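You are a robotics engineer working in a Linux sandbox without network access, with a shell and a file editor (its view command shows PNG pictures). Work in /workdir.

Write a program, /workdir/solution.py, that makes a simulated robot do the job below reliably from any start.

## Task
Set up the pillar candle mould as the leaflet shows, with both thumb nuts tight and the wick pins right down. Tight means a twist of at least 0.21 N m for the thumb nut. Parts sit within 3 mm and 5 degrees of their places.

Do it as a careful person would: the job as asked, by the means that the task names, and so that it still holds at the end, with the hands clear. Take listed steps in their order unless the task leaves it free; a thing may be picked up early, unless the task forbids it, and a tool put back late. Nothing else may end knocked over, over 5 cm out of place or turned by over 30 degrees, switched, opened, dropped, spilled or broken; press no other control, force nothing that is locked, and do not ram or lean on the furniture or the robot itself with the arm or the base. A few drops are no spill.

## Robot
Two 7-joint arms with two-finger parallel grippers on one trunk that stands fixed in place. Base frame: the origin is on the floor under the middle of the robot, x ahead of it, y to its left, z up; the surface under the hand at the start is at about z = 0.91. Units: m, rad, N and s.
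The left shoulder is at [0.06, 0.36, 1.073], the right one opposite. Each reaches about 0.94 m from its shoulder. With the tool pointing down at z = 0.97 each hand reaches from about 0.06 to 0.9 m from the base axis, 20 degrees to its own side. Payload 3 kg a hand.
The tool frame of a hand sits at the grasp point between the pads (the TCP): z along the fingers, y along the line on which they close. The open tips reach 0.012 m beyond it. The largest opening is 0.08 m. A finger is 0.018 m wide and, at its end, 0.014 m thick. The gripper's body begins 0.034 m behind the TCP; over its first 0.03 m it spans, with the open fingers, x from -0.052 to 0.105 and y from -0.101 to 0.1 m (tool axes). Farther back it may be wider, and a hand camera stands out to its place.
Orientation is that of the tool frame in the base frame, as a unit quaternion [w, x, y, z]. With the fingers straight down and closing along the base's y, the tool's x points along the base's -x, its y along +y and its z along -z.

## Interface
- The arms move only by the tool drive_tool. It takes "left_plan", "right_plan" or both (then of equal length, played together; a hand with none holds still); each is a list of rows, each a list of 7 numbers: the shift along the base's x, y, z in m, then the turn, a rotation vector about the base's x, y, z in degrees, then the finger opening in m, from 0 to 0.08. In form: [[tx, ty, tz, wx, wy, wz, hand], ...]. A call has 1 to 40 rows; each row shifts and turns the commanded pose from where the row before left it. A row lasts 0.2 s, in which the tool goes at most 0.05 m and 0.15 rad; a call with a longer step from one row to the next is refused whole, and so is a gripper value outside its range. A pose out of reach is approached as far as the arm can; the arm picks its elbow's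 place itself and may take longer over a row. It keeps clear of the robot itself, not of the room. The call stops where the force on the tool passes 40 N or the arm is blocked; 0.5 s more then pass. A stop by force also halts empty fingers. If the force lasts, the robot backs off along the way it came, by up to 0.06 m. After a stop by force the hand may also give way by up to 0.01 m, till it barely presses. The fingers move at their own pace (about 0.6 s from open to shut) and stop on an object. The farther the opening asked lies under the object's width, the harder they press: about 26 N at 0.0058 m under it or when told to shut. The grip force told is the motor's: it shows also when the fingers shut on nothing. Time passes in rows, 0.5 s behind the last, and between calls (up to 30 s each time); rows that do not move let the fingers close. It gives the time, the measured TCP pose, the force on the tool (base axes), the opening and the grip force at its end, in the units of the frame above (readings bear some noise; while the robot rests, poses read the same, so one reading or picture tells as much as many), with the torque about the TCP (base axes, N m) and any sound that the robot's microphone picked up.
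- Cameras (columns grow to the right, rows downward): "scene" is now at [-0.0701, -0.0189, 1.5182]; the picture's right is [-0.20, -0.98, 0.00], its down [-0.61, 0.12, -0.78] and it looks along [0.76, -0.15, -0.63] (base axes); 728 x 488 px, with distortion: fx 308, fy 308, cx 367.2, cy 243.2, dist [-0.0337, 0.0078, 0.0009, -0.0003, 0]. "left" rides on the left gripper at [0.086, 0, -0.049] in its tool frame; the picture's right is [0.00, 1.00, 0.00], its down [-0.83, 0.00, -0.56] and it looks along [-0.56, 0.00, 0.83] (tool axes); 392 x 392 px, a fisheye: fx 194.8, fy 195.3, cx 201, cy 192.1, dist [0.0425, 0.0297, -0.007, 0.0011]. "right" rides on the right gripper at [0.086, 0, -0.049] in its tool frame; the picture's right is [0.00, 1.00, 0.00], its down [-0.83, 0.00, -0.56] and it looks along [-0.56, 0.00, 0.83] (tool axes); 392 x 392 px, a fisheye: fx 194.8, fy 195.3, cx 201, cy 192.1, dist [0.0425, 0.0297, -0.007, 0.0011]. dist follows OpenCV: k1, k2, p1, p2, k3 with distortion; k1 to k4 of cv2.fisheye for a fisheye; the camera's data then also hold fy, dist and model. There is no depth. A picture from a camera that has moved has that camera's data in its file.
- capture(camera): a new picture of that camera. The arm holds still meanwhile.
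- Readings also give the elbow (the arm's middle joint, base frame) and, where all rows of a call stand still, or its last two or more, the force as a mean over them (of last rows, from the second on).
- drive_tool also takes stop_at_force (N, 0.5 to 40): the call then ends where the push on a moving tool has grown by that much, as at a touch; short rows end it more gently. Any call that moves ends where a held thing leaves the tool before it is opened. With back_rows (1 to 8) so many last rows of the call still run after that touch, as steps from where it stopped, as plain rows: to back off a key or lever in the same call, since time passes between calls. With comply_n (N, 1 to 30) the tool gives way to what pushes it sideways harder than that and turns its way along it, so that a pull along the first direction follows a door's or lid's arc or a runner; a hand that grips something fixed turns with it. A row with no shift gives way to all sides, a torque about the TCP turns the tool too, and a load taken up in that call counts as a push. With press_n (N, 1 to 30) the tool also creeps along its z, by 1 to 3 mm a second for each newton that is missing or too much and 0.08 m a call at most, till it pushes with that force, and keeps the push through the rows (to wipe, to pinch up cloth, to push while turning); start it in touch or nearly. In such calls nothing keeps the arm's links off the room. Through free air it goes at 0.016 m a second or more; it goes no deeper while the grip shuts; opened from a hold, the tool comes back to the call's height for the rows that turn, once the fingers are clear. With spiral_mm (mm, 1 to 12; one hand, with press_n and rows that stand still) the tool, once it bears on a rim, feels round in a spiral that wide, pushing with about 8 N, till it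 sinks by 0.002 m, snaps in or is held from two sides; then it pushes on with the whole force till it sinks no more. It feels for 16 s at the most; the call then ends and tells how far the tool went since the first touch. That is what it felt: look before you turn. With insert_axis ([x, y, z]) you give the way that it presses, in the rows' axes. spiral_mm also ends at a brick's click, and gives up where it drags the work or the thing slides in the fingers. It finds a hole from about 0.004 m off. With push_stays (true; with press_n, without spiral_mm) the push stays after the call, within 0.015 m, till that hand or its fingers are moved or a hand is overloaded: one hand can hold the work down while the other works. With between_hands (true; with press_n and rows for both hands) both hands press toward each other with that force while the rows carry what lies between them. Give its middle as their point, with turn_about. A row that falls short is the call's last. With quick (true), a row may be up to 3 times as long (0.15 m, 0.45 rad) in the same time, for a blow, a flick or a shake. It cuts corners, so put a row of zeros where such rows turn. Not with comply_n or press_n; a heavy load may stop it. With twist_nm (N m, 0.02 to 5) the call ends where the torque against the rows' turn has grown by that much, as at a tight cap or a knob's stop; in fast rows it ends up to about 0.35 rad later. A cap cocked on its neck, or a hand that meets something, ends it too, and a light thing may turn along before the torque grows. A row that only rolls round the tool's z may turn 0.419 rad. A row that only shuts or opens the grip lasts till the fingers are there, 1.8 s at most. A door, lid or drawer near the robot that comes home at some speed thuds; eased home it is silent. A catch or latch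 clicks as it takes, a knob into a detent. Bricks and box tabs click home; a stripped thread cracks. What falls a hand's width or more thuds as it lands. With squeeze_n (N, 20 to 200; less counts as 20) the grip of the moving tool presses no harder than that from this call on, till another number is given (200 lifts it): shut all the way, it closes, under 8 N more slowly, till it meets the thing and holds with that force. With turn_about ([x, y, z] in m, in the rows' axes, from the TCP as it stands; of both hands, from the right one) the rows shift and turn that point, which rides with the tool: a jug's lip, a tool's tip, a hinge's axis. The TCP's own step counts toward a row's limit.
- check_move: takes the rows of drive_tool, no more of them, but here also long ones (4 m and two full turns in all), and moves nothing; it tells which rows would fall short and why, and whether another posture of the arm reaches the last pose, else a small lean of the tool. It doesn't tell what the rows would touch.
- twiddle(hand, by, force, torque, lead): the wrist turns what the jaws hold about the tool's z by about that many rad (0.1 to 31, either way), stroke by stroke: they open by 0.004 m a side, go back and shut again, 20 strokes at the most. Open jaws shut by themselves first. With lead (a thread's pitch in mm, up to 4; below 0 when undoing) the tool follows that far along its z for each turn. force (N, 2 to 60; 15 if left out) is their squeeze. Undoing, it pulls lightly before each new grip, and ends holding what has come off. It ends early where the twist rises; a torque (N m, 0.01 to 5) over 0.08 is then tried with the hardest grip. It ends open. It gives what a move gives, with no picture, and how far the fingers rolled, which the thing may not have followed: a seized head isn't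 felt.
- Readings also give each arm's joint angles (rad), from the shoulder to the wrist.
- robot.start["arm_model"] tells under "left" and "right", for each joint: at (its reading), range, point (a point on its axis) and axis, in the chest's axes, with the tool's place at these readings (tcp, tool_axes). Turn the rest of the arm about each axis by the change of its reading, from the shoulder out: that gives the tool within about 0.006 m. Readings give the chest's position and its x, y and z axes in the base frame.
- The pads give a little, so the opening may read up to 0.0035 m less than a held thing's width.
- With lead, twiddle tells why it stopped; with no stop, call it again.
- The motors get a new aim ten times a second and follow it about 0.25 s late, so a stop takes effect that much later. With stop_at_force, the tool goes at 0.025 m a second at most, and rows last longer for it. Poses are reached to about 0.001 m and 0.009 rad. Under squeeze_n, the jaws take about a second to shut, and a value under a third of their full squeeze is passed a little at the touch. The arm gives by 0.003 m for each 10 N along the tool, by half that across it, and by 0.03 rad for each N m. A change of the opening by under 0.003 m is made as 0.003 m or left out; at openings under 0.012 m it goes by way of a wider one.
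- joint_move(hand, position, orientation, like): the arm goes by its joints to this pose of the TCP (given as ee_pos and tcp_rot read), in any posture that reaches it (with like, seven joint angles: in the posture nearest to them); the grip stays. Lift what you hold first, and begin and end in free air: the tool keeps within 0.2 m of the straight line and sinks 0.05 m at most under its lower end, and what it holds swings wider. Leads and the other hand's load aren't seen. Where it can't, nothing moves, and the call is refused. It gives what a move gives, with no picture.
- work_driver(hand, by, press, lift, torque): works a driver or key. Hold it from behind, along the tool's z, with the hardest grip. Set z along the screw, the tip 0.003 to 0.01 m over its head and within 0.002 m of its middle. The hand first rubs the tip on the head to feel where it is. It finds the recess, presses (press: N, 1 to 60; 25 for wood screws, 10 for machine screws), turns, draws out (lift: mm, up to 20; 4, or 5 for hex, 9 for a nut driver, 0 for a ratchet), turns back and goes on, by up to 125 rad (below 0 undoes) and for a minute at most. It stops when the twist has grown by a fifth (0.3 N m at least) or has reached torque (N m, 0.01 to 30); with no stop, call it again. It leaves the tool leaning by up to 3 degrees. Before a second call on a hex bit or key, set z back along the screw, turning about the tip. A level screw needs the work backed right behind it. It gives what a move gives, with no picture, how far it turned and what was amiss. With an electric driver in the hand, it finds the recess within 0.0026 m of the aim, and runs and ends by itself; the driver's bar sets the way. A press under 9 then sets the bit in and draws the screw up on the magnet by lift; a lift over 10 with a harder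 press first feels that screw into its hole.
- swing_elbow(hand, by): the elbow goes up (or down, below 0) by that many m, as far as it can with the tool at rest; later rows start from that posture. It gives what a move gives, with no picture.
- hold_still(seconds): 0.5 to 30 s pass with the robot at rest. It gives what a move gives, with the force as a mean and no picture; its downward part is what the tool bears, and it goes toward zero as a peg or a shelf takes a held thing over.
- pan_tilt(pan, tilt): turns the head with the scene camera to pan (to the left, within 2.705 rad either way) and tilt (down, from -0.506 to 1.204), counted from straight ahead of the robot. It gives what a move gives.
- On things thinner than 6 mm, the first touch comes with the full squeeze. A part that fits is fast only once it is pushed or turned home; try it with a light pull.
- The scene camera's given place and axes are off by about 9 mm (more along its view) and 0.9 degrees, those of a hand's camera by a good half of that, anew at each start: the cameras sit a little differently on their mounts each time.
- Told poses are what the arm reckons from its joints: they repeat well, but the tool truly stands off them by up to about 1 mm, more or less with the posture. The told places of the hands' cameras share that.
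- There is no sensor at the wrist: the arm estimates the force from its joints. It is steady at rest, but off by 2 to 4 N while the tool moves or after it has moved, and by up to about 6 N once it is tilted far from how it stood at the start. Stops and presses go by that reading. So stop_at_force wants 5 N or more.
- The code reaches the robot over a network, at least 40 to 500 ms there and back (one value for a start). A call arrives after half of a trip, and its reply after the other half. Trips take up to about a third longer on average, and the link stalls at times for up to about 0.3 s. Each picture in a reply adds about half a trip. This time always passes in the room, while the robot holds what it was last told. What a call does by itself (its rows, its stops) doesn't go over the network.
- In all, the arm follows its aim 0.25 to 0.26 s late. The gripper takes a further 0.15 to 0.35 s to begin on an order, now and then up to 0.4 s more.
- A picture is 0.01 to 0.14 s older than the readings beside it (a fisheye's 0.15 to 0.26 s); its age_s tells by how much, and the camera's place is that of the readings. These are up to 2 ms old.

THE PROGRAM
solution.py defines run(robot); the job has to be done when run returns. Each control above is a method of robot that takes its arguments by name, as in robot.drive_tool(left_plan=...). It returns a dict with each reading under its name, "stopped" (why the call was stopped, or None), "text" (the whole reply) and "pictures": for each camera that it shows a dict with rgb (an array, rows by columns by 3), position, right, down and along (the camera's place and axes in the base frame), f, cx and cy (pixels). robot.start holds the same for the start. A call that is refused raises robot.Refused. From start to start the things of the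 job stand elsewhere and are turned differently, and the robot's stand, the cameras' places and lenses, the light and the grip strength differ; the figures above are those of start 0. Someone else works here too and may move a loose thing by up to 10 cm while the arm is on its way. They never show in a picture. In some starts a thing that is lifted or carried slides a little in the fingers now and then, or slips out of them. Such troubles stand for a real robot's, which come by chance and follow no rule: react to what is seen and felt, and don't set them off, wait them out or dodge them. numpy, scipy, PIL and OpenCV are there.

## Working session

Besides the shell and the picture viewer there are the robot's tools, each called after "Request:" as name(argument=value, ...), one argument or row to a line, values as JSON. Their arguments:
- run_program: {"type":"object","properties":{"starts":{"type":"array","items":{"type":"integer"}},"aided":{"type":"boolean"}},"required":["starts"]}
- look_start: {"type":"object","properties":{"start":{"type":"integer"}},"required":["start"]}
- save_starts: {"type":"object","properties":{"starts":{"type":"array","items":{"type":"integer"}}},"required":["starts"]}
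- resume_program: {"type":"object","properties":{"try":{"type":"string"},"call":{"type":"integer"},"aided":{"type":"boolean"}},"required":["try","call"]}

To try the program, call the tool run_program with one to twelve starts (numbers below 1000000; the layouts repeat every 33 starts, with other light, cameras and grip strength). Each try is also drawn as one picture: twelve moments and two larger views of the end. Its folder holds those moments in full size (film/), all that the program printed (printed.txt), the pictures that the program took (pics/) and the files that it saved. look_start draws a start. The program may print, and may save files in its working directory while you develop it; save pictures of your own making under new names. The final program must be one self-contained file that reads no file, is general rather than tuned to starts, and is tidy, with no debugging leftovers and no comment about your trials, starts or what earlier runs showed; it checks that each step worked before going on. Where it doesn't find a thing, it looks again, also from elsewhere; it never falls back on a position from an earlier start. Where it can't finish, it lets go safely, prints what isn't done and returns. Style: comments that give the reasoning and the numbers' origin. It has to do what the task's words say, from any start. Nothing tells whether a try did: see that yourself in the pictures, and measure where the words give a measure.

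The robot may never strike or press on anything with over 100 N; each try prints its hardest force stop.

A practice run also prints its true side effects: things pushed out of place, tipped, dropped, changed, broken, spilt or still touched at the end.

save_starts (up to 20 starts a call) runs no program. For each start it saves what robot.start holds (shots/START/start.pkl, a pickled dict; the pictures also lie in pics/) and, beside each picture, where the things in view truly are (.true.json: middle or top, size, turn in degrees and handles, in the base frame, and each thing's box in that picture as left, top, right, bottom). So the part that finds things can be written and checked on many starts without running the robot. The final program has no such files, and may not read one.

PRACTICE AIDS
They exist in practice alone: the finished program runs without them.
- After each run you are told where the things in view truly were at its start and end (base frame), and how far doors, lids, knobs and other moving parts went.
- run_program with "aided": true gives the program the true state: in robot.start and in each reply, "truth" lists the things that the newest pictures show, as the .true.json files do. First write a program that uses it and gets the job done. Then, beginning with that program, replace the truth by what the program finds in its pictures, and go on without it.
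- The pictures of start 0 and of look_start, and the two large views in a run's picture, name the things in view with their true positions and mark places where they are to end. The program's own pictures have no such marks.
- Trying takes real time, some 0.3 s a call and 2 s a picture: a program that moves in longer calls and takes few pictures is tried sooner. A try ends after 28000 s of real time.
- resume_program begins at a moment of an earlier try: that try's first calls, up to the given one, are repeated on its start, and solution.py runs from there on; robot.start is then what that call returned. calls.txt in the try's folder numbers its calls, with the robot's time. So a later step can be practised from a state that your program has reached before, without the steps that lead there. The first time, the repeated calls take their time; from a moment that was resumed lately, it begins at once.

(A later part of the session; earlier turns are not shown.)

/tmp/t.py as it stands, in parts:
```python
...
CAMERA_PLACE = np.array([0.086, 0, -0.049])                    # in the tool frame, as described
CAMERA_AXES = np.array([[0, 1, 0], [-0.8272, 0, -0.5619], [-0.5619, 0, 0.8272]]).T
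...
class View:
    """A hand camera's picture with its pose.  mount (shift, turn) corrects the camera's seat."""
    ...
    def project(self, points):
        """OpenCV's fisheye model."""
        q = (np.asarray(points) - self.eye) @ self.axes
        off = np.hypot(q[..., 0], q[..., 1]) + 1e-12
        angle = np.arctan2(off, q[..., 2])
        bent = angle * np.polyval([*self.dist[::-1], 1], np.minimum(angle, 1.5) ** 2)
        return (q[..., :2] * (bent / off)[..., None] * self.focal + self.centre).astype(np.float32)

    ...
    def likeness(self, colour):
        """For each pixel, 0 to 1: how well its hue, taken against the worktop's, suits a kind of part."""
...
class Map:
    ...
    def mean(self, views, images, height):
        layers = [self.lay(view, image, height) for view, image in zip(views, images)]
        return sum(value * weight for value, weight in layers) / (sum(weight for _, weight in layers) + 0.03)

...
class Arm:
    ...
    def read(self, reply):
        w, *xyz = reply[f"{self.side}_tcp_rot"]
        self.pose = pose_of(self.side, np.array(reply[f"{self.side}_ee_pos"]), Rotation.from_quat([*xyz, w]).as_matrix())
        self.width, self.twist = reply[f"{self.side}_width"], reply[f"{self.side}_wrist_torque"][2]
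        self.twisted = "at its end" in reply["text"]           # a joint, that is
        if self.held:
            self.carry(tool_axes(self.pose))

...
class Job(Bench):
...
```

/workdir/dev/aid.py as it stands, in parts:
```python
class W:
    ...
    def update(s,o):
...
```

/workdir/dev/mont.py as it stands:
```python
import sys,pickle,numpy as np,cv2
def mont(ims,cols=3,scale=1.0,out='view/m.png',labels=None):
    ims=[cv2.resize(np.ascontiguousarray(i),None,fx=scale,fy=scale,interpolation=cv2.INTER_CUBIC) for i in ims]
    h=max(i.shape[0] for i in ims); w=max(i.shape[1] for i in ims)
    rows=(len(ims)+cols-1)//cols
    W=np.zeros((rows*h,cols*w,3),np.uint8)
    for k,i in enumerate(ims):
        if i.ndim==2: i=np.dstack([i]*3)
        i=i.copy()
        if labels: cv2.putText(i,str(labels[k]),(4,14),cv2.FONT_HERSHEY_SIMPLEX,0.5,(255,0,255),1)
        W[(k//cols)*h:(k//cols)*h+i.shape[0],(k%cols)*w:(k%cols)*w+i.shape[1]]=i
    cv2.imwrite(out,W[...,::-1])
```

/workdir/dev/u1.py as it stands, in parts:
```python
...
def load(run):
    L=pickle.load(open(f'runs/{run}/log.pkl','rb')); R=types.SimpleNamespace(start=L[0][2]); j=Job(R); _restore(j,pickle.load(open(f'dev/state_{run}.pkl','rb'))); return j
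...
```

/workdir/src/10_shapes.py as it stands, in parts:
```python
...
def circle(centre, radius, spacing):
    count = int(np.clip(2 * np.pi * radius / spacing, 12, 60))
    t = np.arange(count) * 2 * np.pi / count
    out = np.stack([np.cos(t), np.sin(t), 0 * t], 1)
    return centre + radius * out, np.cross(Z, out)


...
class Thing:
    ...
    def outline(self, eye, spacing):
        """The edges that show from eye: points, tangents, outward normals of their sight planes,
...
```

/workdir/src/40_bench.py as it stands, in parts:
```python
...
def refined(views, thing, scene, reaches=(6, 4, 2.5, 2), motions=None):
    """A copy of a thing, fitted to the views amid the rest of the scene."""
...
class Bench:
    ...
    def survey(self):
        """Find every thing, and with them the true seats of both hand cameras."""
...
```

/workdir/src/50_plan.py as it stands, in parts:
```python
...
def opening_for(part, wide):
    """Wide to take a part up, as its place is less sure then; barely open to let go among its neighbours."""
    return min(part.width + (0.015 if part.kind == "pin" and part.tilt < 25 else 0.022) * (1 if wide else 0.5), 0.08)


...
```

View /workdir/runs/054_start295/film.png

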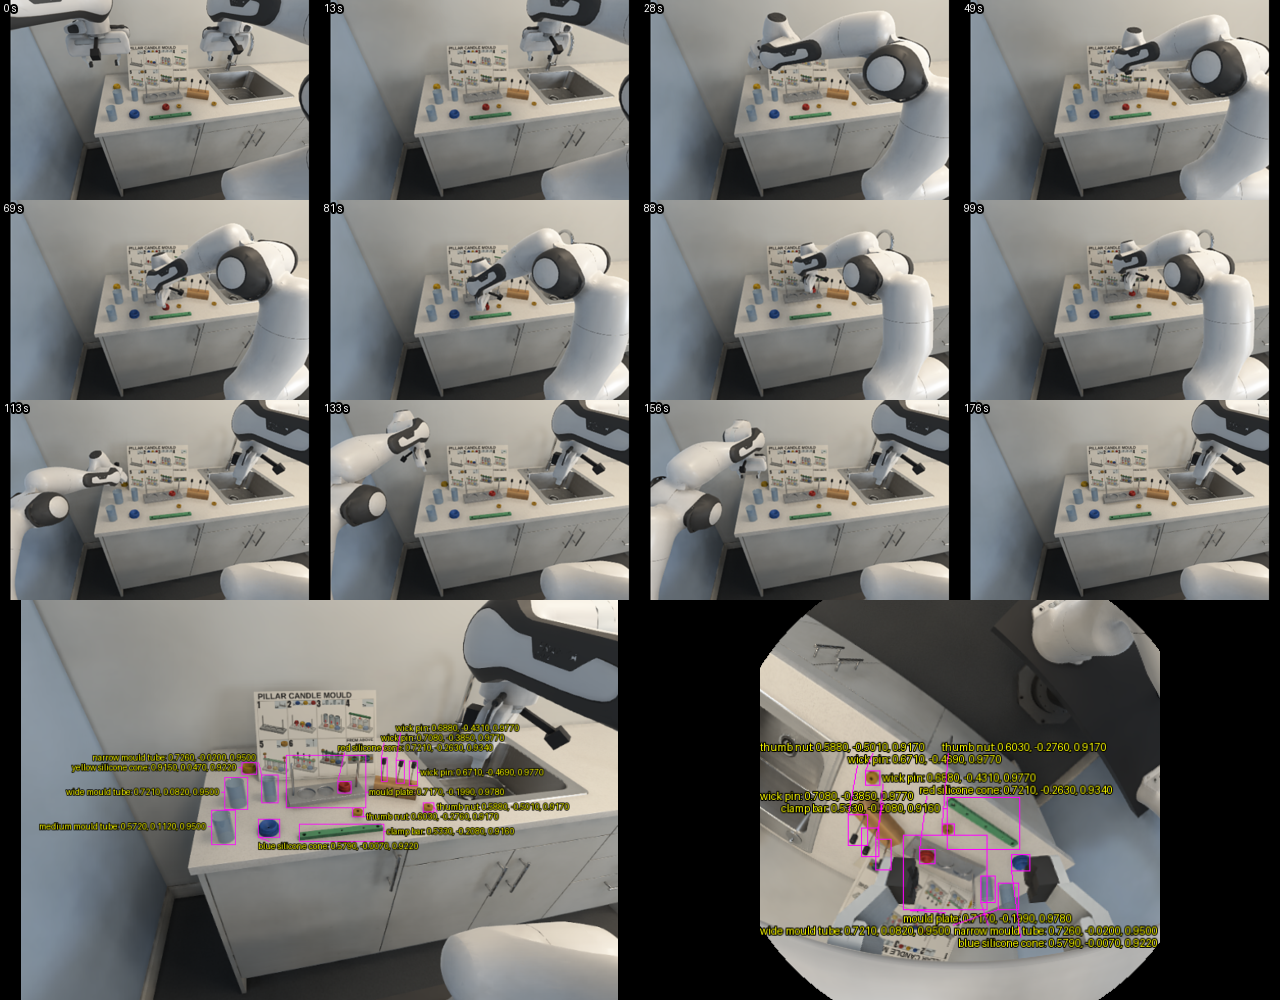

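View /workdir/runs/054_start298/film.png

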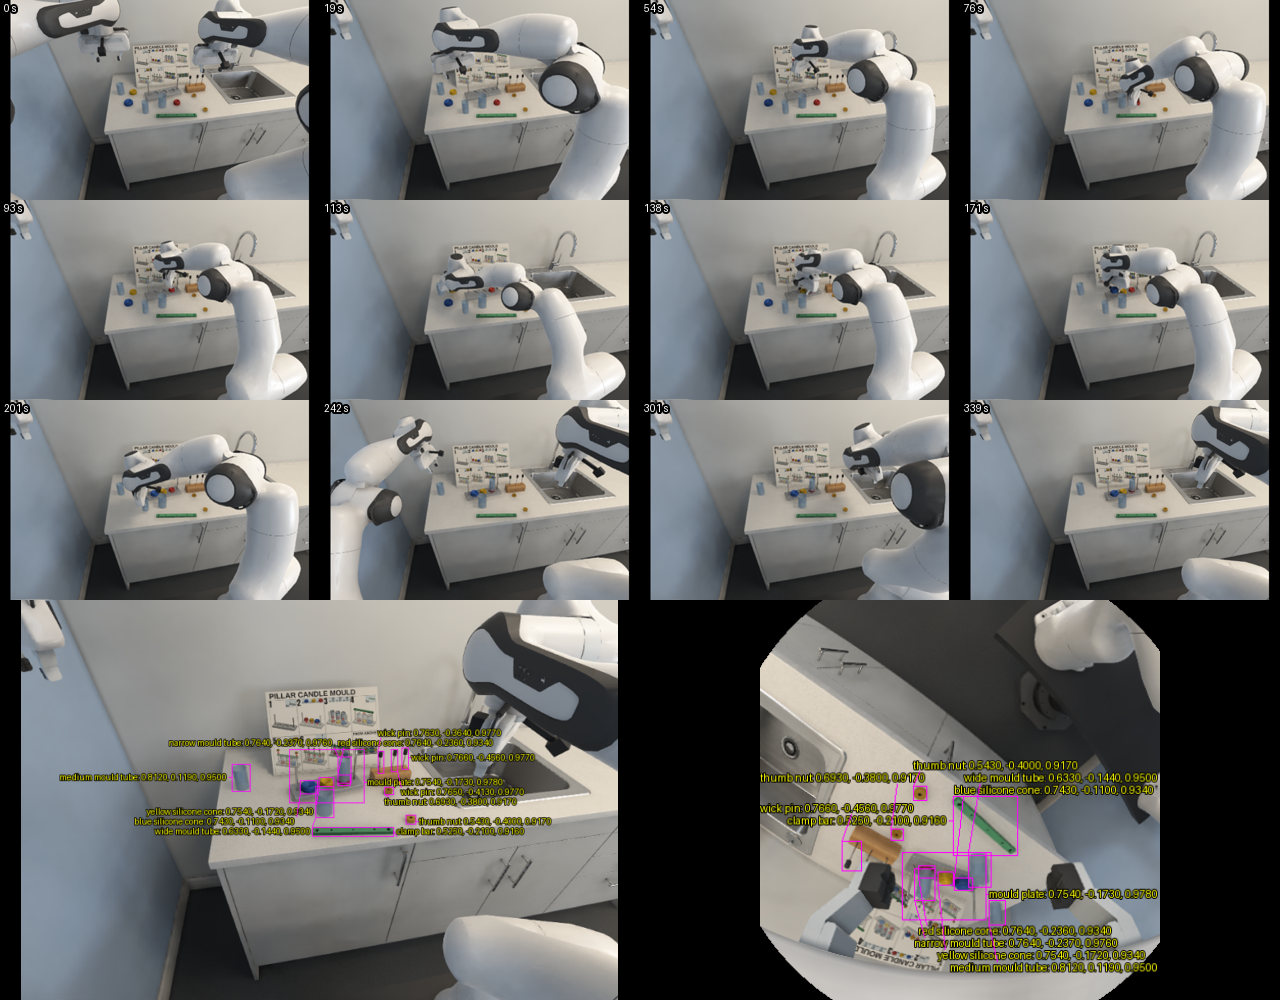

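```bash
cd /workdir && export OMP_NUM_THREADS=1; cat src/20_vision.py
```

```text
# ---------------------------------------------------------------------------------------------
# Seeing
# ---------------------------------------------------------------------------------------------
CAMERA_PLACE = np.array([0.086, 0, -0.049])                    # in the tool frame, as described
CAMERA_AXES = np.array([[0, 1, 0], [-0.8272, 0, -0.5619], [-0.5619, 0, 0.8272]]).T
WORKTOP = (0.40, 1.06, -0.72, 0.30)                            # x and y range that the arms can work in
CELL = 0.002                                                   # of the maps on which parts are sought

# The parts' colours against the worktop's, as the hand cameras show them.
PAINT = {"red": (0.64, 0.26, 0.24), "yellow": (0.72, 0.60, 0.24), "blue": (0.25, 0.36, 0.61),
         "nut": (0.73, 0.59, 0.28), "bar": (0.49, 0.78, 0.59), "holder": (0.76, 0.62, 0.48)}
# Edges are sought in the mix of red, green and blue in which a part's own colour cancels, so that
# its shading makes none.  The clear tubes only tint what is behind them.  The pins' heads are
# dark, which against the green bar shows in the green alone.
EDGE_MIX = {name: 1.2 * unit(np.multiply(rgb, sum(rgb) / np.dot(rgb, rgb)) - 1) for name, rgb in PAINT.items()}
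EDGE_MIX.update(tube=np.array([-1, 0, 1]), pin=np.array([0, -0.6, 0]))


class View:
    """A hand camera's picture with its pose.  mount (shift, turn) corrects the camera's seat."""

    def __init__(self, picture, tcp, opening, mount):
        self.focal = np.array([picture["f"], picture["fy"]])
        self.centre = np.array([picture["cx"], picture["cy"]])
        self.dist, self.mount = np.array(picture["dist"]), mount
        u, _, vt = np.linalg.svd(np.array([picture["right"], picture["down"], picture["along"]]).T)
        self.told_axes = u @ vt                    # told with one decimal more than the tool's turn
        self.tcp, self.tool = np.array(tcp), self.told_axes @ CAMERA_AXES.T
        self.clear = self.mask(picture["rgb"].shape[:2], opening)
        rgb = picture["rgb"].astype(np.float32) + 4          # the offset calms the hue of dark pixels
        self.rgb = cv2.GaussianBlur(rgb / self.white(rgb), (0, 0), 0.6)
        self.maps = {}

    @property
    def eye(self):
        return self.tcp + self.tool @ CAMERA_PLACE + self.told_axes @ self.mount[:3]

    @property
    def axes(self):
        return self.told_axes @ Rotation.from_rotvec(self.mount[3:]).as_matrix()

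    def project(self, points):
        """OpenCV's fisheye model."""
        q = (np.asarray(points) - self.eye) @ self.axes
        off = np.hypot(q[..., 0], q[..., 1]) + 1e-12
        angle = np.arctan2(off, q[..., 2])
        bent = angle * np.polyval([*self.dist[::-1], 1], np.minimum(angle, 1.5) ** 2)
        return (q[..., :2] * (bent / off)[..., None] * self.focal + self.centre).astype(np.float32)

    def mask(self, shape, opening):
        """1 where the picture shows the room: inside the lens's circle and off the hand itself."""
        clear = np.zeros(shape, np.uint8)
        cv2.circle(clear, tuple(int(c) for c in self.centre), int(1.08 * self.focal[0]), 1, -1)
        strips = [(-0.024, 0.024, y, y + 0.02, -0.06, -0.034) for y in np.arange(-0.11, 0.1, 0.02)]
        for box in strips + finger_boxes(opening):
            corners = np.stack(np.meshgrid(box[0:2], box[2:4], box[4:6]), -1).reshape(-1, 3)
            hull = cv2.convexHull(self.project(self.tcp + corners @ self.tool.T).round().astype(np.int32))
            cv2.fillConvexPoly(clear, hull, 0)
            if box in strips:
                left, top, width, height = cv2.boundingRect(hull)
                clear[max(top + height // 2, 0):, max(left, 0):max(left + width, 0)] = 0
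        return cv2.erode(clear, np.ones((7, 7), np.uint8), borderValue=0).astype(np.float32)

    def white(self, rgb):
        """The worktop's colour, which fills most of what lies below the hand."""
        grid = np.stack(np.meshgrid(np.arange(0.52, 0.84, 0.008), np.arange(-0.54, 0.15, 0.008), TABLE), -1)[:, :, 0]
        pixels = self.project(grid)
        weight = sample(self.clear, pixels) / np.linalg.norm(grid - self.eye, axis=-1) ** 2
        colours, weight = sample(rgb, pixels)[weight > 0], weight[weight > 0]
        if len(colours) < 50:
            return np.percentile(rgb[self.clear > 0], 60, axis=0).astype(np.float32)
        pale = colours.min(1) > 0.7 * colours.max(1)
        order = np.argsort(colours.sum(1))
        rank = np.cumsum((weight * (pale + 1e-3))[order])
        return np.median(colours[order][(rank > 0.4 * rank[-1]) & (rank < 0.8 * rank[-1]) & (pale[order] | (pale.sum() < 20))], 0)

    def likeness(self, colour):
        """For each pixel, 0 to 1: how well its hue, taken against the worktop's, suits a kind of part."""
        if colour not in self.maps:
            log = np.log(cv2.GaussianBlur(self.rgb, (0, 0), 0.7))
            red, blue, light = log[..., 0] - log[..., 1], log[..., 2] - log[..., 1], log.mean(2)
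            warm = ramp(red, -0.02, 0.06) * ramp(red, 0.55, 0.4)
            self.maps = {
                "red": ramp(red, 0.45, 0.7),
                "yellow": warm * ramp(blue, -0.55, -0.85),
                "blue": ramp(blue, 0.33, 0.48),
                "nut": warm * ramp(blue, -0.22, -0.5),
                "holder": ramp(red, 0.1, 0.17) * ramp(red, 0.45, 0.35) * ramp(blue, -0.18, -0.28) * ramp(blue, -0.65, -0.5),
                "bar": ramp(red, -0.2, -0.35) * ramp(blue, -0.03, -0.13),
                "tube": ramp(blue - red, 0.06, 0.3) * ramp(blue, 0.45, 0.3) * ramp(blue, -0.05, 0.03),
                "pin": ramp(light, -0.6, -0.95) * ramp(abs(red) + abs(blue), 0.45, 0.25)}
        return self.maps[colour]


def sample(image, pixels, how=cv2.INTER_LINEAR):
    """The image's values at an (n, m, 2) array of pixel places; 0 outside."""
    return cv2.remap(image, pixels.astype(np.float32), None, how)


def match_edges(view, things, scene, reach):
    """Seek the things' outlines in a picture, up to reach pixels to either side of where they should be.

    Gives for each outline point in sight: whose it is, the point, the pixels that it moves per
    metre, how many pixels away the edge lies, and whether there is an edge at all.
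    """
    eye, parts = view.eye, []
    for index, thing in enumerate(things):
        away = np.linalg.norm(thing.middle - eye)
        if away < 0.55:                            # beyond that a pixel spans 3 mm
            outline = thing.outline(eye, 3 * away / view.focal[0])
            parts.append((np.full(len(outline[0]), index), *outline))
    if not sum(len(part[0]) for part in parts):
        return None
    owner, points, tangents, normals, plain = (np.concatenate(part) for part in zip(*parts))
    pixels = view.project(points)
    seen = sample(view.clear, pixels[None])[0] > 0.99
    for other in scene:
        foreign = seen & (owner != (things.index(other) if other in things else -1))
        if foreign.any():
            seen[foreign] = other.entry(eye, points[foreign], -0.0005) > 0.999
    if not seen.any():
        return None
    owner, points, tangents, normals, plain, pixels = (a[seen] for a in (owner, points, tangents, normals, plain, pixels))
    along = unit(view.project(points + 0.0005 * tangents) - pixels)
    across = (view.project(points + 0.0005 * normals) - pixels) / 0.0005
    across -= along * (across * along).sum(1, keepdims=True)
    scale = np.linalg.norm(across, axis=1)
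    steps = np.arange(-reach - 1.5, reach + 1.6, 0.5)
    line = pixels[:, None] + steps[None, :, None] * unit(across)[:, None]
    profile = sum(sample(view.rgb, line + k * along[:, None], cv2.INTER_CUBIC) for k in (-1, 0, 1)) / 3
    drop, steps = profile[:, :-4] - profile[:, 4:], steps[2:-2]
    strength = np.linalg.norm(drop, axis=2) / 2    # bare metal may be lighter or darker than the worktop
    for index, thing in enumerate(things):
        own = (owner == index) & ~plain
        if own.any() and thing.colour in EDGE_MIX:
            strength[own] = drop[own] @ EDGE_MIX[thing.colour]
        if own.any() and thing.colour in PAINT:    # the part's colour has to lie inside the edge
            strength[own] *= cv2.blur(sample(view.likeness(thing.colour), line[own, :-4]), (5, 1)) > 0.15
    strength *= sample(view.clear, line[:, 2:-2]) > 0.99
    best = (strength * np.exp(-0.5 * (steps / (1.3 * reach)) ** 2)).argmax(1)
    found = (best > 0) & (best < len(steps) - 1)
    rows, best = np.arange(len(best)), np.clip(best, 1, len(steps) - 2)
    before, peak, after = (strength[rows, best + k] for k in (-1, 0, 1))
    offset = steps[best] + np.clip(0.25 * (before - after) / (before - 2 * peak + after - 1e-9), -0.5, 0.5)
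    offset += 0.25 * ~plain                        # the light worktop bleeds a quarter pixel over a part
    found &= peak > np.array([0.025 if thing.kind in ("tube", "plate") else 0.05 for thing in things])[owner]
    return owner, points, normals * scale[:, None], offset, found


SLIDE = np.eye(6)[[0, 1]]                          # motions (shift, turn) of a round part on the worktop
SLIDE_AND_TURN = np.eye(6)[[0, 1, 5]]              # and of a long one
LIFT, ANY_MOTION = np.eye(6)[[2]], np.eye(6)


def fit(views, groups, scene, reaches=(6, 4, 2.5, 2), mounts=()):
    """Move groups of things, and the cameras' seats, until the outlines lie on the pictures' edges.

    groups holds (things, motions): the things of a group move as one, by the given motions about
    the first one's middle.  Robust least squares, with the search narrowing from round to round.
    """
    things = [thing for members, _ in groups for thing in members]
    group_of = np.array([g for g, (members, _) in enumerate(groups) for _ in members])
    first = np.cumsum([0] + [len(motions) for _, motions in groups] + [6] * len(mounts))
    # A pixel of doubt per edge point weighs against 2 cm or 0.2 rad of doubt about a motion.
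    damping = np.concatenate([abs(motions) @ np.repeat([50.0, 5.0], 3) for _, motions in groups]
                             + [np.repeat([100.0, 50.0], 3)] * len(mounts)) ** 2
    for reach in reaches:
        jacobians, offsets, seen, hits = [], [], np.zeros(len(things)), np.zeros(len(things))
        for view in views:
            match = match_edges(view, things, scene, reach)
            if match is None:
                continue
            owner, points, gain, offset, found = match
            seen += np.bincount(owner, minlength=len(things))
            near = abs(offset) < np.maximum(1.2, 0.0009 * np.linalg.norm(gain, axis=1))    # close up, the chamfers show
            hits += np.bincount(owner[found & near], minlength=len(things))
            jacobian = np.zeros((len(owner), first[-1]))
            for g, (members, motions) in enumerate(groups):
                own = group_of[owner] == g
                lever = np.cross(points[own] - members[0].middle, gain[own])
                jacobian[own, first[g]:first[g + 1]] = np.hstack([gain[own], lever]) @ motions.T
            for m, mount in enumerate(mounts, len(groups)):
                if mount is view.mount:
                    lever = np.cross(points - view.eye, gain)
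                    jacobian[:, first[m]:first[m + 1]] = -np.hstack([gain @ view.told_axes, lever @ view.told_axes])
            jacobians.append(jacobian[found])
            offsets.append(offset[found])
        for thing, hit, count in zip(things, hits, seen):
            thing.support, thing.sighted = hit / max(count, 15), count         # a few points prove nothing
        if not jacobians:
            return
        jacobian, offset, step = np.vstack(jacobians), np.concatenate(offsets), np.zeros(first[-1])
        for width in np.array([1, 0.5, 0.25, 0.25, 0.25]) * reach:
            weighted = jacobian.T / (1 + ((offset - jacobian @ step) / width) ** 2)
            step = np.linalg.solve(weighted @ jacobian + np.diag(damping), weighted @ offset)
        for g, (members, motions) in enumerate(groups):
            motion, pivot = step[first[g]:first[g + 1]] @ motions, members[0].middle
            rotation = Rotation.from_rotvec(motion[3:]).as_matrix()
            for thing in members:
                thing.p, thing.R = pivot + rotation @ (thing.p - pivot) + motion[:3], rotation @ thing.R
        for m, mount in enumerate(mounts, len(groups)):
            mount += step[first[m]:first[m + 1]]


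class Map:
    """A grid over the worktop, on which pictures are laid out as seen at some height."""

    def __init__(self, bounds=WORKTOP):
        self.xy = np.stack(np.meshgrid(np.arange(*bounds[:2], CELL), np.arange(*bounds[2:], CELL)), -1)
        self.top = np.ones(self.xy.shape[:2], np.uint8)        # 1 on the worktop

    def find_top(self, views):
        """The worktop is the hull of the largest pale patch; the wall beyond it has the tubes' tint."""
        pale = self.mean(views, [view.rgb.min(2) for view in views], 0) > 0.75
        pale = cv2.morphologyEx(pale.astype(np.uint8), cv2.MORPH_OPEN, np.ones((9, 9), np.uint8))
        patches = cv2.findContours(pale, cv2.RETR_EXTERNAL, cv2.CHAIN_APPROX_SIMPLE)[0]
        if patches:
            self.top = cv2.fillConvexPoly(0 * pale, cv2.convexHull(max(patches, key=cv2.contourArea)), 1)

    def lay(self, view, image, height):
        """The image on the level at height, and how much each cell counts: near and unhidden ones most."""
        points = np.dstack([self.xy, np.full(self.xy.shape[:2], TABLE + height)])
        pixels = view.project(points)
        weight = sample(view.clear, pixels) * np.minimum(0.3 / np.linalg.norm(points - view.eye, axis=2), 1) ** 3
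        return sample(image, pixels), weight.astype(np.float32)

    def mean(self, views, images, height):
        layers = [self.lay(view, image, height) for view, image in zip(views, images)]
        return sum(value * weight for value, weight in layers) / (sum(weight for _, weight in layers) + 0.03)

    def colour(self, views, colour, height):
        """The views' mean likeness.  Only what truly is at that height adds up; drawings do not."""
        return self.top * self.mean(views, [view.likeness(colour) for view in views], height)

    def grain(self, views, height):
        """The views' mean edge direction, as cosine and sine of twice its angle, so that light-to-dark
        and dark-to-light agree."""
        total, weights = 0, 0.03
        for view in views:
            grey, weight = self.lay(view, np.log(view.rgb.mean(2)), height)
            dx, dy = (cv2.Sobel(cv2.GaussianBlur(grey, (0, 0), 0.7), cv2.CV_32F, k, 1 - k, scale=1 / 8) for k in (1, 0))
            weight = cv2.erode(weight, np.ones((5, 5), np.uint8))
            total = total + np.dstack([dx * dx - dy * dy, 2 * dx * dy]) * (weight / (dx * dx + dy * dy + 0.02 ** 2))[..., None]
            weights = weights + weight
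        return cv2.GaussianBlur(total / weights[..., None], (0, 0), 0.8)

    def distance(self, thing):
        """Of each cell from a thing's main solid, level with that solid's middle."""
        points = np.dstack([self.xy, np.full(self.xy.shape[:2], thing.middle[2])])
        solid = thing.solids[0]
        q = abs(thing.local(points) - solid.centre)
        if solid.round:
            q[..., 0], q[..., 1] = np.hypot(q[..., 0], q[..., 1]), 0
        return np.linalg.norm(np.maximum(q - solid.half, 0), axis=2)

    def peak(self, score):
        index = np.unravel_index(score.argmax(), score.shape)
        return float(score[index]), np.append(self.xy[index], TABLE)


def stencil(thing, margin):
    """Plus over a thing's footprint, minus over a band round it: a blob of just that size scores 1."""
    solid = thing.solids[0]
    span = np.ceil((np.linalg.norm(solid.half) + 2 * margin) / CELL) * CELL
    distance = Map((-span, span + CELL / 2, -span, span + CELL / 2)).distance(
        thing.moved(thing.p - thing.middle * [1, 1, 0]))
    inside, band = distance == 0, (distance > margin) & (distance < 2 * margin)
    return (inside / inside.sum() - band / band.sum()).astype(np.float32)


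def plate_stencil(yaw):
    """The directions of the plate's top edges and pocket rims, in the form that Map.grain gives."""
    span = int(0.135 / CELL)
    corners = [np.array([0.125 * a, 0.042 * b, 0]) for a, b in ((-1, -1), (1, -1), (1, 1), (-1, 1))]
    curves = [segment(corners[k - 1], corners[k], CELL) for k in range(4)]
    curves += [circle(POCKET_AT[size] * X, POCKET_RADIUS[size] - 0.001, CELL) for size in SIZES]
    points, tangents = (np.vstack(part) @ turn(Z, yaw).T for part in zip(*curves))
    kernel = np.zeros((2 * span + 1, 2 * span + 1, 2), np.float32)
    cells, (tx, ty) = np.round(points / CELL).astype(int) + span, tangents.T[:2]
    np.add.at(kernel, (cells[:, 1], cells[:, 0]), np.stack([ty * ty - tx * tx, -2 * tx * ty], 1) / len(points))
    return kernel


def correlate(image, kernel):
    return cv2.filter2D(image, -1, kernel, borderType=cv2.BORDER_CONSTANT)


def seek(views, thing, grid, known, count=1):
    """The count likeliest places on the grid, off the known things, of a thing at its present
    height and tilt: (score, thing)."""
    if thing.kind == "plate":
        grain = grid.grain(views, PLATE_HEIGHT)
        options = [(turn(Z, yaw), sum(correlate(grain[..., k], plate_stencil(yaw)[..., k]) for k in (0, 1)))
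                   for yaw in range(0, 360, 3)]
    else:
        levels = (-0.036, -0.01, 0.02) if thing.kind == "tube" and not thing.has_heading else (0,)
        likeness = np.mean([grid.colour(views, thing.colour, thing.middle[2] - TABLE + level) for level in levels], 0)
        turns = [turn(Z, yaw) @ thing.R for yaw in range(0, 180 if thing.has_heading else 1, 12 if thing.solids[0].round else 3)]
        options = [(R, correlate(likeness.astype(np.float32), stencil(thing.moved(thing.p, R), 0.008))) for R in turns]
    scores, results = np.array([score for _, score in options]), []
    least = thing.solids[0].half[:2].min()
    free = np.all([grid.distance(other) > 0.6 * least for other in known] + [np.ones(scores.shape[1:], bool)], 0)
    for _ in range(count):
        best = (scores * free).reshape(len(options), -1).max(1).argmax()
        score, place = grid.peak(scores[best] * free)
        results.append((score, thing.centred(np.append(place[:2], thing.middle[2]), options[best][0])))
        free &= grid.distance(results[-1][1]) > least
    return results


def line_strength(view, points, aside):
    """How clearly a thin line, lighter or darker than both its sides, runs through each of an (n, m, 3) array of points."""
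    left, middle, right = (sample(view.rgb, view.project(points + k * aside)) for k in (-1, 0, 1))
    strength = np.linalg.norm(middle - (left + right) / 2, axis=2) - np.linalg.norm(left - right, axis=2) / 2
    return np.clip(strength, 0, 0.12) * (sample(view.clear, view.project(points)) > 0.99)


def turn_to_shaft(views, pin, span):
    """Turn a lying pin about its head, by up to span either way, to where its shaft shows."""
    turns = np.array([turn(Z, yaw) @ pin.R for yaw in np.arange(-span, span, 0.5)])
    points = pin.middle - turns[:, None, :, 2] * np.arange(0.014, PIN_SHAFT + 0.008, 0.002)[:, None]
    aside = 0.0045 * unit(np.cross(Z, turns[:, None, :, 2]))
    strengths = sum(line_strength(view, points, aside) for view in views).mean(1)
    found = pin.centred(pin.middle, turns[strengths.argmax()])
    pin.p, pin.R = found.p, found.R


def find_leaflet(views):
    """The leaflet, as the leaning plane on which the pictures' ink agrees best, or None."""
    def ink(view):
        grey, clear = np.log(view.rgb.min(2)), view.clear
        fine, coarse = (cv2.GaussianBlur(grey * clear, (0, 0), k) / (cv2.GaussianBlur(clear, (0, 0), k) + 1e-3) for k in (3, 9))
        return np.clip(fine - coarse, -0.1, 0.1)

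    def agreement(x, yaw):
        """For each upright strip of the plane, the mean product of the ink in pairs of pictures."""
        sheet = Thing("leaflet", p=(x, np.mean(WORKTOP[2:]), TABLE), R=turn(Z, yaw) @ turn(Y, LEAFLET_LEAN))
        points = sheet.world(np.stack(np.meshgrid(0, across, np.arange(0.01, 0.29, 0.012)), -1)[:, 0])
        values, weights = [], []
        for view, image in zip(views, inks):
            pixels = view.project(points)
            weights.append(sample(view.clear, pixels) * np.minimum(0.35 / np.linalg.norm(points - view.eye, axis=2), 1) ** 2)
            values.append(sample(image, pixels) * weights[-1])
        pairs = [np.sum(a, 0) ** 2 - np.sum(np.square(a), 0) for a in (values, weights)]
        strips = np.convolve((pairs[0] / (pairs[1] + 0.3)).mean(1), np.ones(41) / 41, "same")      # the sheet's width
        return strips.max(), x, yaw, sheet.moved(sheet.world(across[strips.argmax()] * Y))

    inks, across = [ink(view) for view in views], np.arange(-0.45, 0.45, 0.01)
    coarse = [agreement(x, yaw) for x in np.arange(0.70, 1.02, 0.012) for yaw in range(-20, 21, 5)]
    _, x0, yaw0, _ = max(coarse, key=lambda result: result[0])
    score, _, _, sheet = max((agreement(x0 + x, yaw0 + yaw) for x in np.linspace(-0.008, 0.008, 5) for yaw in (-3, -1.5, 0, 1.5, 3)),
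                             key=lambda result: result[0])
    return sheet if score > 2 * np.median([result[0] for result in coarse]) else None
```

```bash
cd /workdir && cat runs/054_start298/pics/160_left.json | tr -d ' \n' | cut -c1-700; python3 - <<'EOF'
import cv2
exec(open('dev/mont.py').read())
fs=['160_left','164_left','166_left','168_left','170_left','183_right']
mont([cv2.imread(f'runs/054_start298/pics/{f}.png')[...,::-1] for f in fs],3,1.0,labels=fs)
EOF
```

```text
{"position":[0.8867,0.1385,1.0843],"right":[0.2313,-0.9729,0.0029],"down":[-0.8876,-0.2097,0.4101],"along":[-0.3984,-0.0975,-0.9121],"f":194.8,"cx":201.0,"cy":192.1,"fy":195.3,"dist":[0.0425,0.0297,-0.007,0.0011],"model":"fisheye","age_s":0.197}
```

View /workdir/view/m.png

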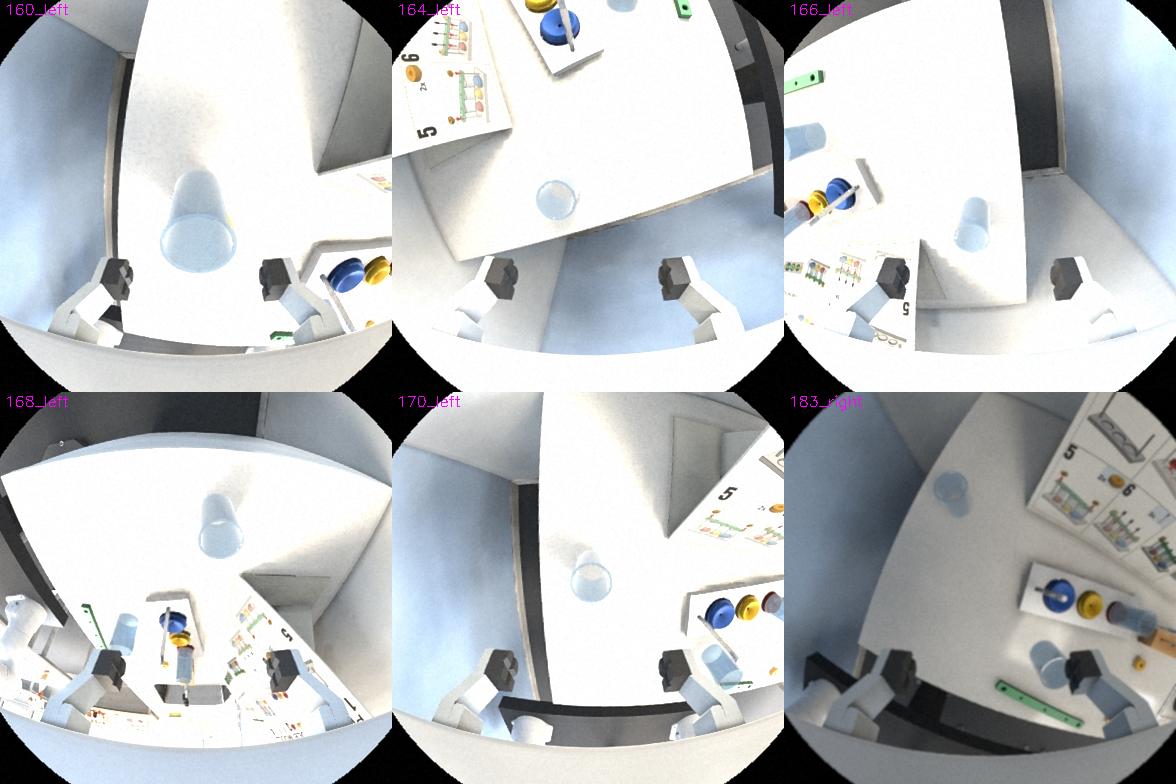

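```bash
cd /workdir && export OMP_NUM_THREADS=1; cat > dev/offl.py <<'EOF'
# offline replay of the perception of a run that has only its pictures
import sys,glob,json,types,pickle
SRC=globals().get('SRC','src')
note=lambda *a: print('  note',*[np.round(x,4) if isinstance(x,(np.ndarray,float)) else x for x in a]) if VERBOSE else None
VERBOSE=True
exec(''.join(open(f).read() for f in sorted(glob.glob(SRC+'/*.py'))))
np.set_printoptions(precision=3,suppress=True,linewidth=200)
def pic(f):
    d=json.load(open(f[:-4]+'.json')); d['rgb']=cv2.imread(f)[...,::-1].copy()
    tool=np.array([d['right'],d['down'],d['along']]).T@CAMERA_AXES.T; u,_,vt=np.linalg.svd(tool); tool=u@vt
    d['tcp']=np.array(d['position'])-tool@CAMERA_PLACE; d['tool']=tool; d['side']=f.split('_')[-1][:-4]; d['name']=f.split('/')[-1]
    return d
def offline(run):
    fs=sorted([f for f in glob.glob(f'runs/{run}/pics/*.png') if 'scene' not in f],key=lambda f:int(f.split('/')[-1].split('_')[0]))
    P=[pic(f) for f in fs]; start={'pictures':{p['side']:p for p in P[:2]},'text':''}
    for p in P[:2]:
        q=Rotation.from_matrix(p['tool']).as_quat(); s=p['side']
        start.update({s+'_tcp_rot':[q[3],*q[:3]],s+'_ee_pos':p['tcp'],s+'_width':0.08,s+'_wrist_torque':[0,0,0]})
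    j=Job(types.SimpleNamespace(start=start)); j.P=P; j.k=2
    j.view=lambda p,opening=0.08: View(p,p['tcp'],opening,j.arms[p['side']].mount)
    j.named=lambda n,opening=0.08: j.view(next(p for p in P if p['name'].startswith(f'{n:03d}_')),opening)
    def nxt(n): j.k+=n; return [j.view(p) for p in P[j.k-n:j.k]]
    j.tour=lambda arm,poses: nxt(len(poses)); j.look_round=lambda *a: nxt(4)
    for a in j.arms.values(): a.go=lambda *a,**k: True
    j.survey(); return j
def draw(v,things,scale=1):
    im=np.ascontiguousarray(np.clip(v.rgb*200,0,255).astype(np.uint8)); im=cv2.resize(im,None,fx=scale,fy=scale,interpolation=cv2.INTER_CUBIC)
    for t in things:
        for x,y in v.project(t.outline(v.eye,0.002)[0]): cv2.circle(im,(int((x+.5)*scale),int((y+.5)*scale)),1,(255,0,0),-1)
    return im
EOF
cat > /tmp/a.py <<'EOF'
exec(open('dev/offl.py').read()); exec(open('dev/mont.py').read())
j=offline('054_start298')
for t in j.tubes: print(t.name,t.middle,t.support,t.sighted)
t=j.tubes[1]; v=j.named(160,opening_for(t,True))
c=refined([v],t,j.scene,(12,7,4,2)); print('sight',c.middle,c.support,c.sighted)
vs=[j.named(n) for n in (164,166,168,170)]
for w in vs:
    c2=refined([w],t,j.scene); print(c2.middle,c2.support,c2.sighted)
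mont([draw(v,[c],2)[250:650,200:600]]+[draw(w,[t],2)[200:600,200:600] for w in vs]+[(v.likeness('tube')*255).astype(np.uint8)],3)
EOF
python3 /tmp/a.py
```

```text
  note identify narrow cone 0.93/218t0* 0.00/212t0 0.00/0t0 0.00/0t0
  note identify medium cone 1.00/252t0* 0.18/170t0 0.12/144t0 0.00/0t0
  note identify wide cone 1.00/297t0* 0.00/206t0 0.00/183t0 0.00/0t0
  note identify bar 0.93/806t0* 0.53/492t0 0.50/792t0 0.00/0t0
  note identify holder 0.91/426t0* 0.30/410t0 0.27/343t0 0.00/0t0
  note identify plate 0.79/1631t0* 0.61/1624t0 0.18/1433t0 0.15/1453t0
  note identify nut 1.00/88t0* 0.98/113t0* 0.00/1t0 0.00/0t0 0.00/0t0
  note identify narrow tube 0.82/599t0* 0.77/446t0* 0.75/416t0* 0.53/386t0 0.40/563t0 0.39/484t0
  note identify pin 1.00/97t0* 1.00/96t0* 0.95/97t0*
  note mounts [-0.    -0.002  0.002 -0.004  0.007  0.011] [-0.003  0.001  0.005  0.013 -0.    -0.01 ]
narrow tube [ 0.594 -0.033  0.95 ] 0.7787610619469026 565.0
medium tube [0.812 0.121 0.95 ] 0.7427385892116183 482.0
wide tube [ 0.633 -0.143  0.95 ] 0.8309705561613958 917.0
sight [0.81  0.122 0.95 ] 0.22137404580152673 131.0
[0.814 0.119 0.95 ] 0.4675324675324675 77.0
[0.811 0.116 0.95 ] 0.5277777777777778 72.0
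[0.81  0.118 0.95 ] 0.5113636363636364 88.0
[0.813 0.121 0.95 ] 0.5308641975308642 81.0
```

View /workdir/view/m.png

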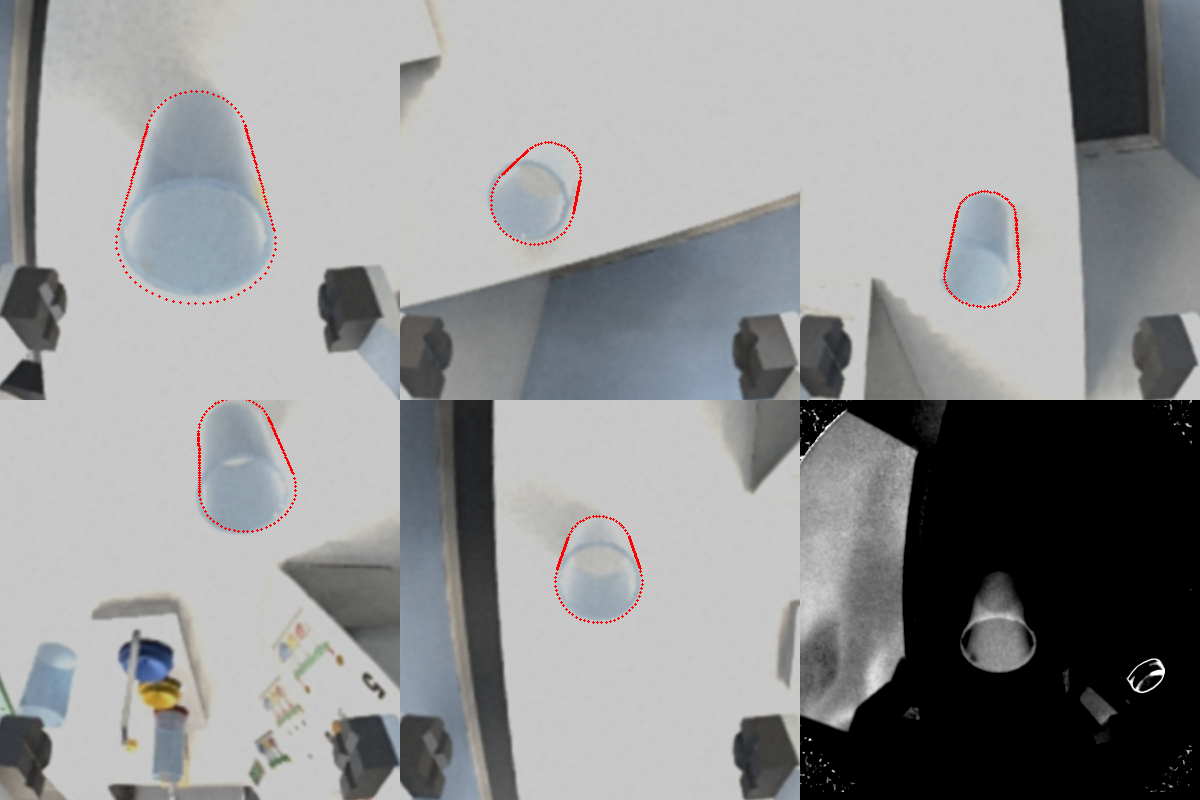

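```bash
cd /workdir && export OMP_NUM_THREADS=1; python3 - <<'EOF'
import glob, cv2, numpy as np, re
rows = {}
for d in sorted(glob.glob('runs/*_start*')):
    st = int(d.split('start')[1]); fs = sorted([f for f in glob.glob(d + '/pics/*.png') if 'scene' not in f], key=lambda f: int(f.split('/')[-1].split('_')[0]))
    if len(fs) < 12: continue
    out = []
    for side, k in (('left', 1), ('right', 3)):
        im = cv2.imread([f for f in fs if side in f][k])[60:250, 80:320].reshape(-1, 3)
        out.append(((im.min(1) > 248).mean(), np.percentile(im.mean(1), 70)))
    rows[st] = (d, out)
print(len(rows))
for k, side in enumerate(('left', 'right')):
    top = sorted(rows.values(), key=lambda r: -r[1][k][0])[:12]
    print(side, ' '.join(f"{d[5:]}:{o[k][0]:.2f}" for d, o in top))
    low = sorted(rows.values(), key=lambda r: r[1][k][1])[:5]
    print('  darkest', ' '.join(f"{d[5:]}:{o[k][1]:.0f}" for d, o in low))
EOF
sed -n 138,265p src/10_shapes.py
```

```text
        self.colour = CONE_COLOUR[size] if kind == "cone" else kind
        self.name = f"{size} {kind}" if size else kind
        self.p, self.R = np.array(p, float), np.array(R)
        self.solids = solids_of(kind, size)
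        self.sighted = 0           # how many points of its outline the last fit had in sight ...
        self.support = 0.0         # ... and what share of them it found in the pictures
        self.seat = None           # where its foot belongs, in the plate's frame
        self.failed = []           # poses in which the hand did not get hold of it, or did not get it to its place
        self.rims = {}             # the open holes in its top: place along it, and radius
        if kind in ("plate", "bar"):
            self.rims = {POCKET_AT[s]: POCKET_RADIUS[s] if kind == "plate" else WICK_HOLE_RADIUS for s in SIZES}

    def moved(self, p, R=None):
        copy = Thing(self.kind, self.size, p, self.R if R is None else R)
        copy.rims, copy.failed = self.rims, self.failed
        return copy

    def become(self, copy):
        self.p, self.R, self.support, self.sighted = copy.p, copy.R, copy.support, copy.sighted

    def carried(self, before, after):
        """A copy that has gone along with another thing from before to after."""
        return self.moved(after.world(before.local(self.p)), after.R @ before.R.T @ self.R)

    def centred(self, middle, R=None):
        R = self.R if R is None else R
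        return self.moved(middle - R @ self.solids[0].centre, R)

    def resting(self, R):
        """A copy with these axes that touches the worktop, with its middle over this one's."""
        copy = self.centred(self.middle, R)
        return copy.moved(copy.p + (TABLE - (copy.p[2] if copy.tilt < 1 else copy.heights()[0])) * Z)

    def world(self, local):
        return self.p + np.asarray(local) @ self.R.T

    def local(self, world):
        return (world - self.p) @ self.R

    @property
    def middle(self):
        """The middle of the main solid, which is the one that the fingers take."""
        return self.world(self.solids[0].centre)

    @property
    def tilt(self):
        return angle_between(self.R[:, 2], Z)

    @property
    def has_heading(self):
        return not self.solids[0].round or 5 < self.tilt < 175

    @property
    def width(self):
        """What the fingers close on."""
        return 2 * self.solids[0].half[1]

    def heights(self):
        balls = self.cloud()
        return (balls[:, 2] - balls[:, 3]).min(), (balls[:, 2] + balls[:, 3]).max()

    def entry(self, eye, points, grow=-0.00015):
        eye, points = self.local(eye), self.local(points)
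        return np.min([solid.entry(eye, points, grow) for solid in self.solids], 0)

    def outline(self, eye, spacing):
        """The edges that show from eye: points, tangents, outward normals of their sight planes,
        and which of them are plain steps of brightness rather than the border of a colour."""
        eye, found = self.local(eye), []
        for solid in self.solids[:1 if self.kind == "pin" else None]:             # a pin's shaft mirrors the room
            if solid is not self.solids[0] and solid.half[0] < 0.6 * spacing:     # too thin to show two edges
                continue
            points, tangents = (np.vstack(part) for part in zip(*solid.edges(eye, spacing)))
            keep = np.all([np.isinf(other.entry(eye, points, -0.00015)) for other in self.solids], 0)
            if self.kind == "plate":               # its foot blends into its shadow; the studs' tips are rounded
                keep &= (points[:, 2] > PLATE_HEIGHT - 1e-6) & (points[:, 2] < STUD_HEIGHT - 0.003)
            found.append((points[keep], tangents[keep], points[keep] - solid.centre, np.full(keep.sum(), self.kind == "plate")))
        for x, radius in self.rims.items():
            centre = np.array([x, 0, 2 * self.solids[0].half[2]])
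            points, tangents = circle(centre, radius, spacing)
            if self.kind == "plate" or radius > 2 * spacing:
                found.append((points, tangents, points - centre, np.ones(len(points), bool)))
        points, tangents, outward, plain = (np.concatenate(part) for part in zip(*found))
        normals = unit(np.cross(tangents, points - eye))
        normals *= np.sign((normals * outward).sum(1))[:, None]
        return self.world(points), tangents @ self.R.T, normals @ self.R.T, plain

    def cloud(self):
        """Balls (x, y, z, radius) that cover the part's skin, for clearance tests."""
        balls = []
        for solid in self.solids:
            c, h = solid.centre, solid.half
            if solid.round and h[0] < 0.005:
                points, radius = np.linspace(c - h[2] * Z, c + (h[2] - 0.002) * Z, int(h[2] / 0.003) + 2), h[0]
            elif solid.round:
                levels = np.linspace(-h[2], h[2], int(h[2] / 0.008) + 2)
                points, radius = np.vstack([circle(c + z * Z, h[0], 0.009)[0] for z in levels]), 0.0
            else:
                ticks = [np.linspace(-k, k, int(k / 0.006) + 2) for k in h]
                grid = np.stack(np.meshgrid(*ticks), -1).reshape(-1, 3)
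                points, radius = c + grid[(abs(grid) > h - 1e-9).any(1)], 0.0
            balls.append(np.column_stack([self.world(points), np.full(len(points), radius)]))
        return np.vstack(balls)


# ---------------------------------------------------------------------------------------------
# The hand, in its tool frame (from the robot's description; boxes as x0, x1, y0, y1, z0, z1).
# ---------------------------------------------------------------------------------------------
HAND_BODY = [(-0.024, 0.024, -0.102, 0.102, -0.060, -0.034),    # the body, slimmer at its foot
             (-0.032, 0.032, -0.104, 0.104, -0.125, -0.060),    # with the plug on top
             (-0.040, 0.040, -0.092, 0.000, -0.155, -0.105),    # the grip on the wrist
             (-0.053, 0.000, -0.018, 0.018, -0.080, -0.034),    # the block on its back
             (0.066, 0.106, -0.020, 0.020, -0.075, -0.034),     # the camera ...
             (0.020, 0.080, -0.008, 0.008, -0.100, -0.050),     # ... and its stalk
             (-0.044, 0.044, -0.044, 0.044, -0.280, -0.105)]    # the wrist
# What comes nearest to the worktop as the hand leans: the corners of the block, the body and the
# camera.  They are measured on the hand, which is rounder than its boxes, and have 3 mm to spare.
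HAND_CORNERS = np.array([(x, side * y, z) for side in (-1, 1) for x, y, z in
                         ((-0.054, 0.018, -0.042), (-0.024, 0.102, -0.034), (0.024, 0.102, -0.034), (0.107, 0.020, -0.054))])


def finger_boxes(opening):
    """A finger is 18 mm wide and 15 mm thick at its end, and spreads out towards the body."""
    gap = opening / 2
    return [(-wide, wide, *sorted((side * gap, side * (gap + thick))), back, front)
            for side in (-1, 1) for wide, thick, back, front in ((0.009, 0.015, -0.008, 0.012), (0.011, 0.027, -0.034, -0.008))]

Traceback (most recent call last):
  File "<stdin>", line 8, in <module>
IndexError: list index out of range
```

```bash
cd /workdir && export OMP_NUM_THREADS=1; python3 - <<'EOF'
import glob, cv2, numpy as np, re
rows = {}
for d in sorted(glob.glob('runs/*_start*')):
    st = int(d.split('start')[1]); fs = sorted([f for f in glob.glob(d + '/pics/*.png') if 'scene' not in f], key=lambda f: int(f.split('/')[-1].split('_')[0]))
    if len(fs) < 12 or sum('left' in f for f in fs) < 3: continue
    out = []
    for side, k in (('left', 1), ('right', 3)):
        im = cv2.imread([f for f in fs if side in f][k])[60:250, 80:320].reshape(-1, 3)
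        out.append(((im.min(1) > 248).mean(), np.percentile(im.mean(1), 70)))
    rows[st] = (d, out)
print(len(rows))
for k, side in enumerate(('left', 'right')):
    top = sorted(rows.values(), key=lambda r: -r[1][k][0])[:12]
    print(side, ' '.join(f"{d[5:]}:{o[k][0]:.2f}" for d, o in top))
    low = sorted(rows.values(), key=lambda r: r[1][k][1])[:5]
    print('  darkest', ' '.join(f"{d[5:]}:{o[k][1]:.0f}" for d, o in low))
EOF
```

```text
153
left 054_start298:0.52 037_start264:0.04 050_start285:0.04 026_start33:0.04 023_start20:0.04 036_start255:0.04 049_start275:0.03 031_start220:0.02 036_start251:0.02 050_start284:0.02 054_start297:0.02 054_start296:0.02
  darkest 051_start290:149 023_start19:152 035_start246:152 053_start292:153 026_start40:153
right 033_start225:0.00 035_start243:0.00 049_start277:0.00 044_start14:0.00 022_start29:0.00 033_start227:0.00 031_start218:0.00 044_start13:0.00 023_start24:0.00 020_start25:0.00 043_start4:0.00 044_start7:0.00
  darkest 034_start238:133 044_start10:134 050_start288:136 035_start250:140 049_start274:142
```

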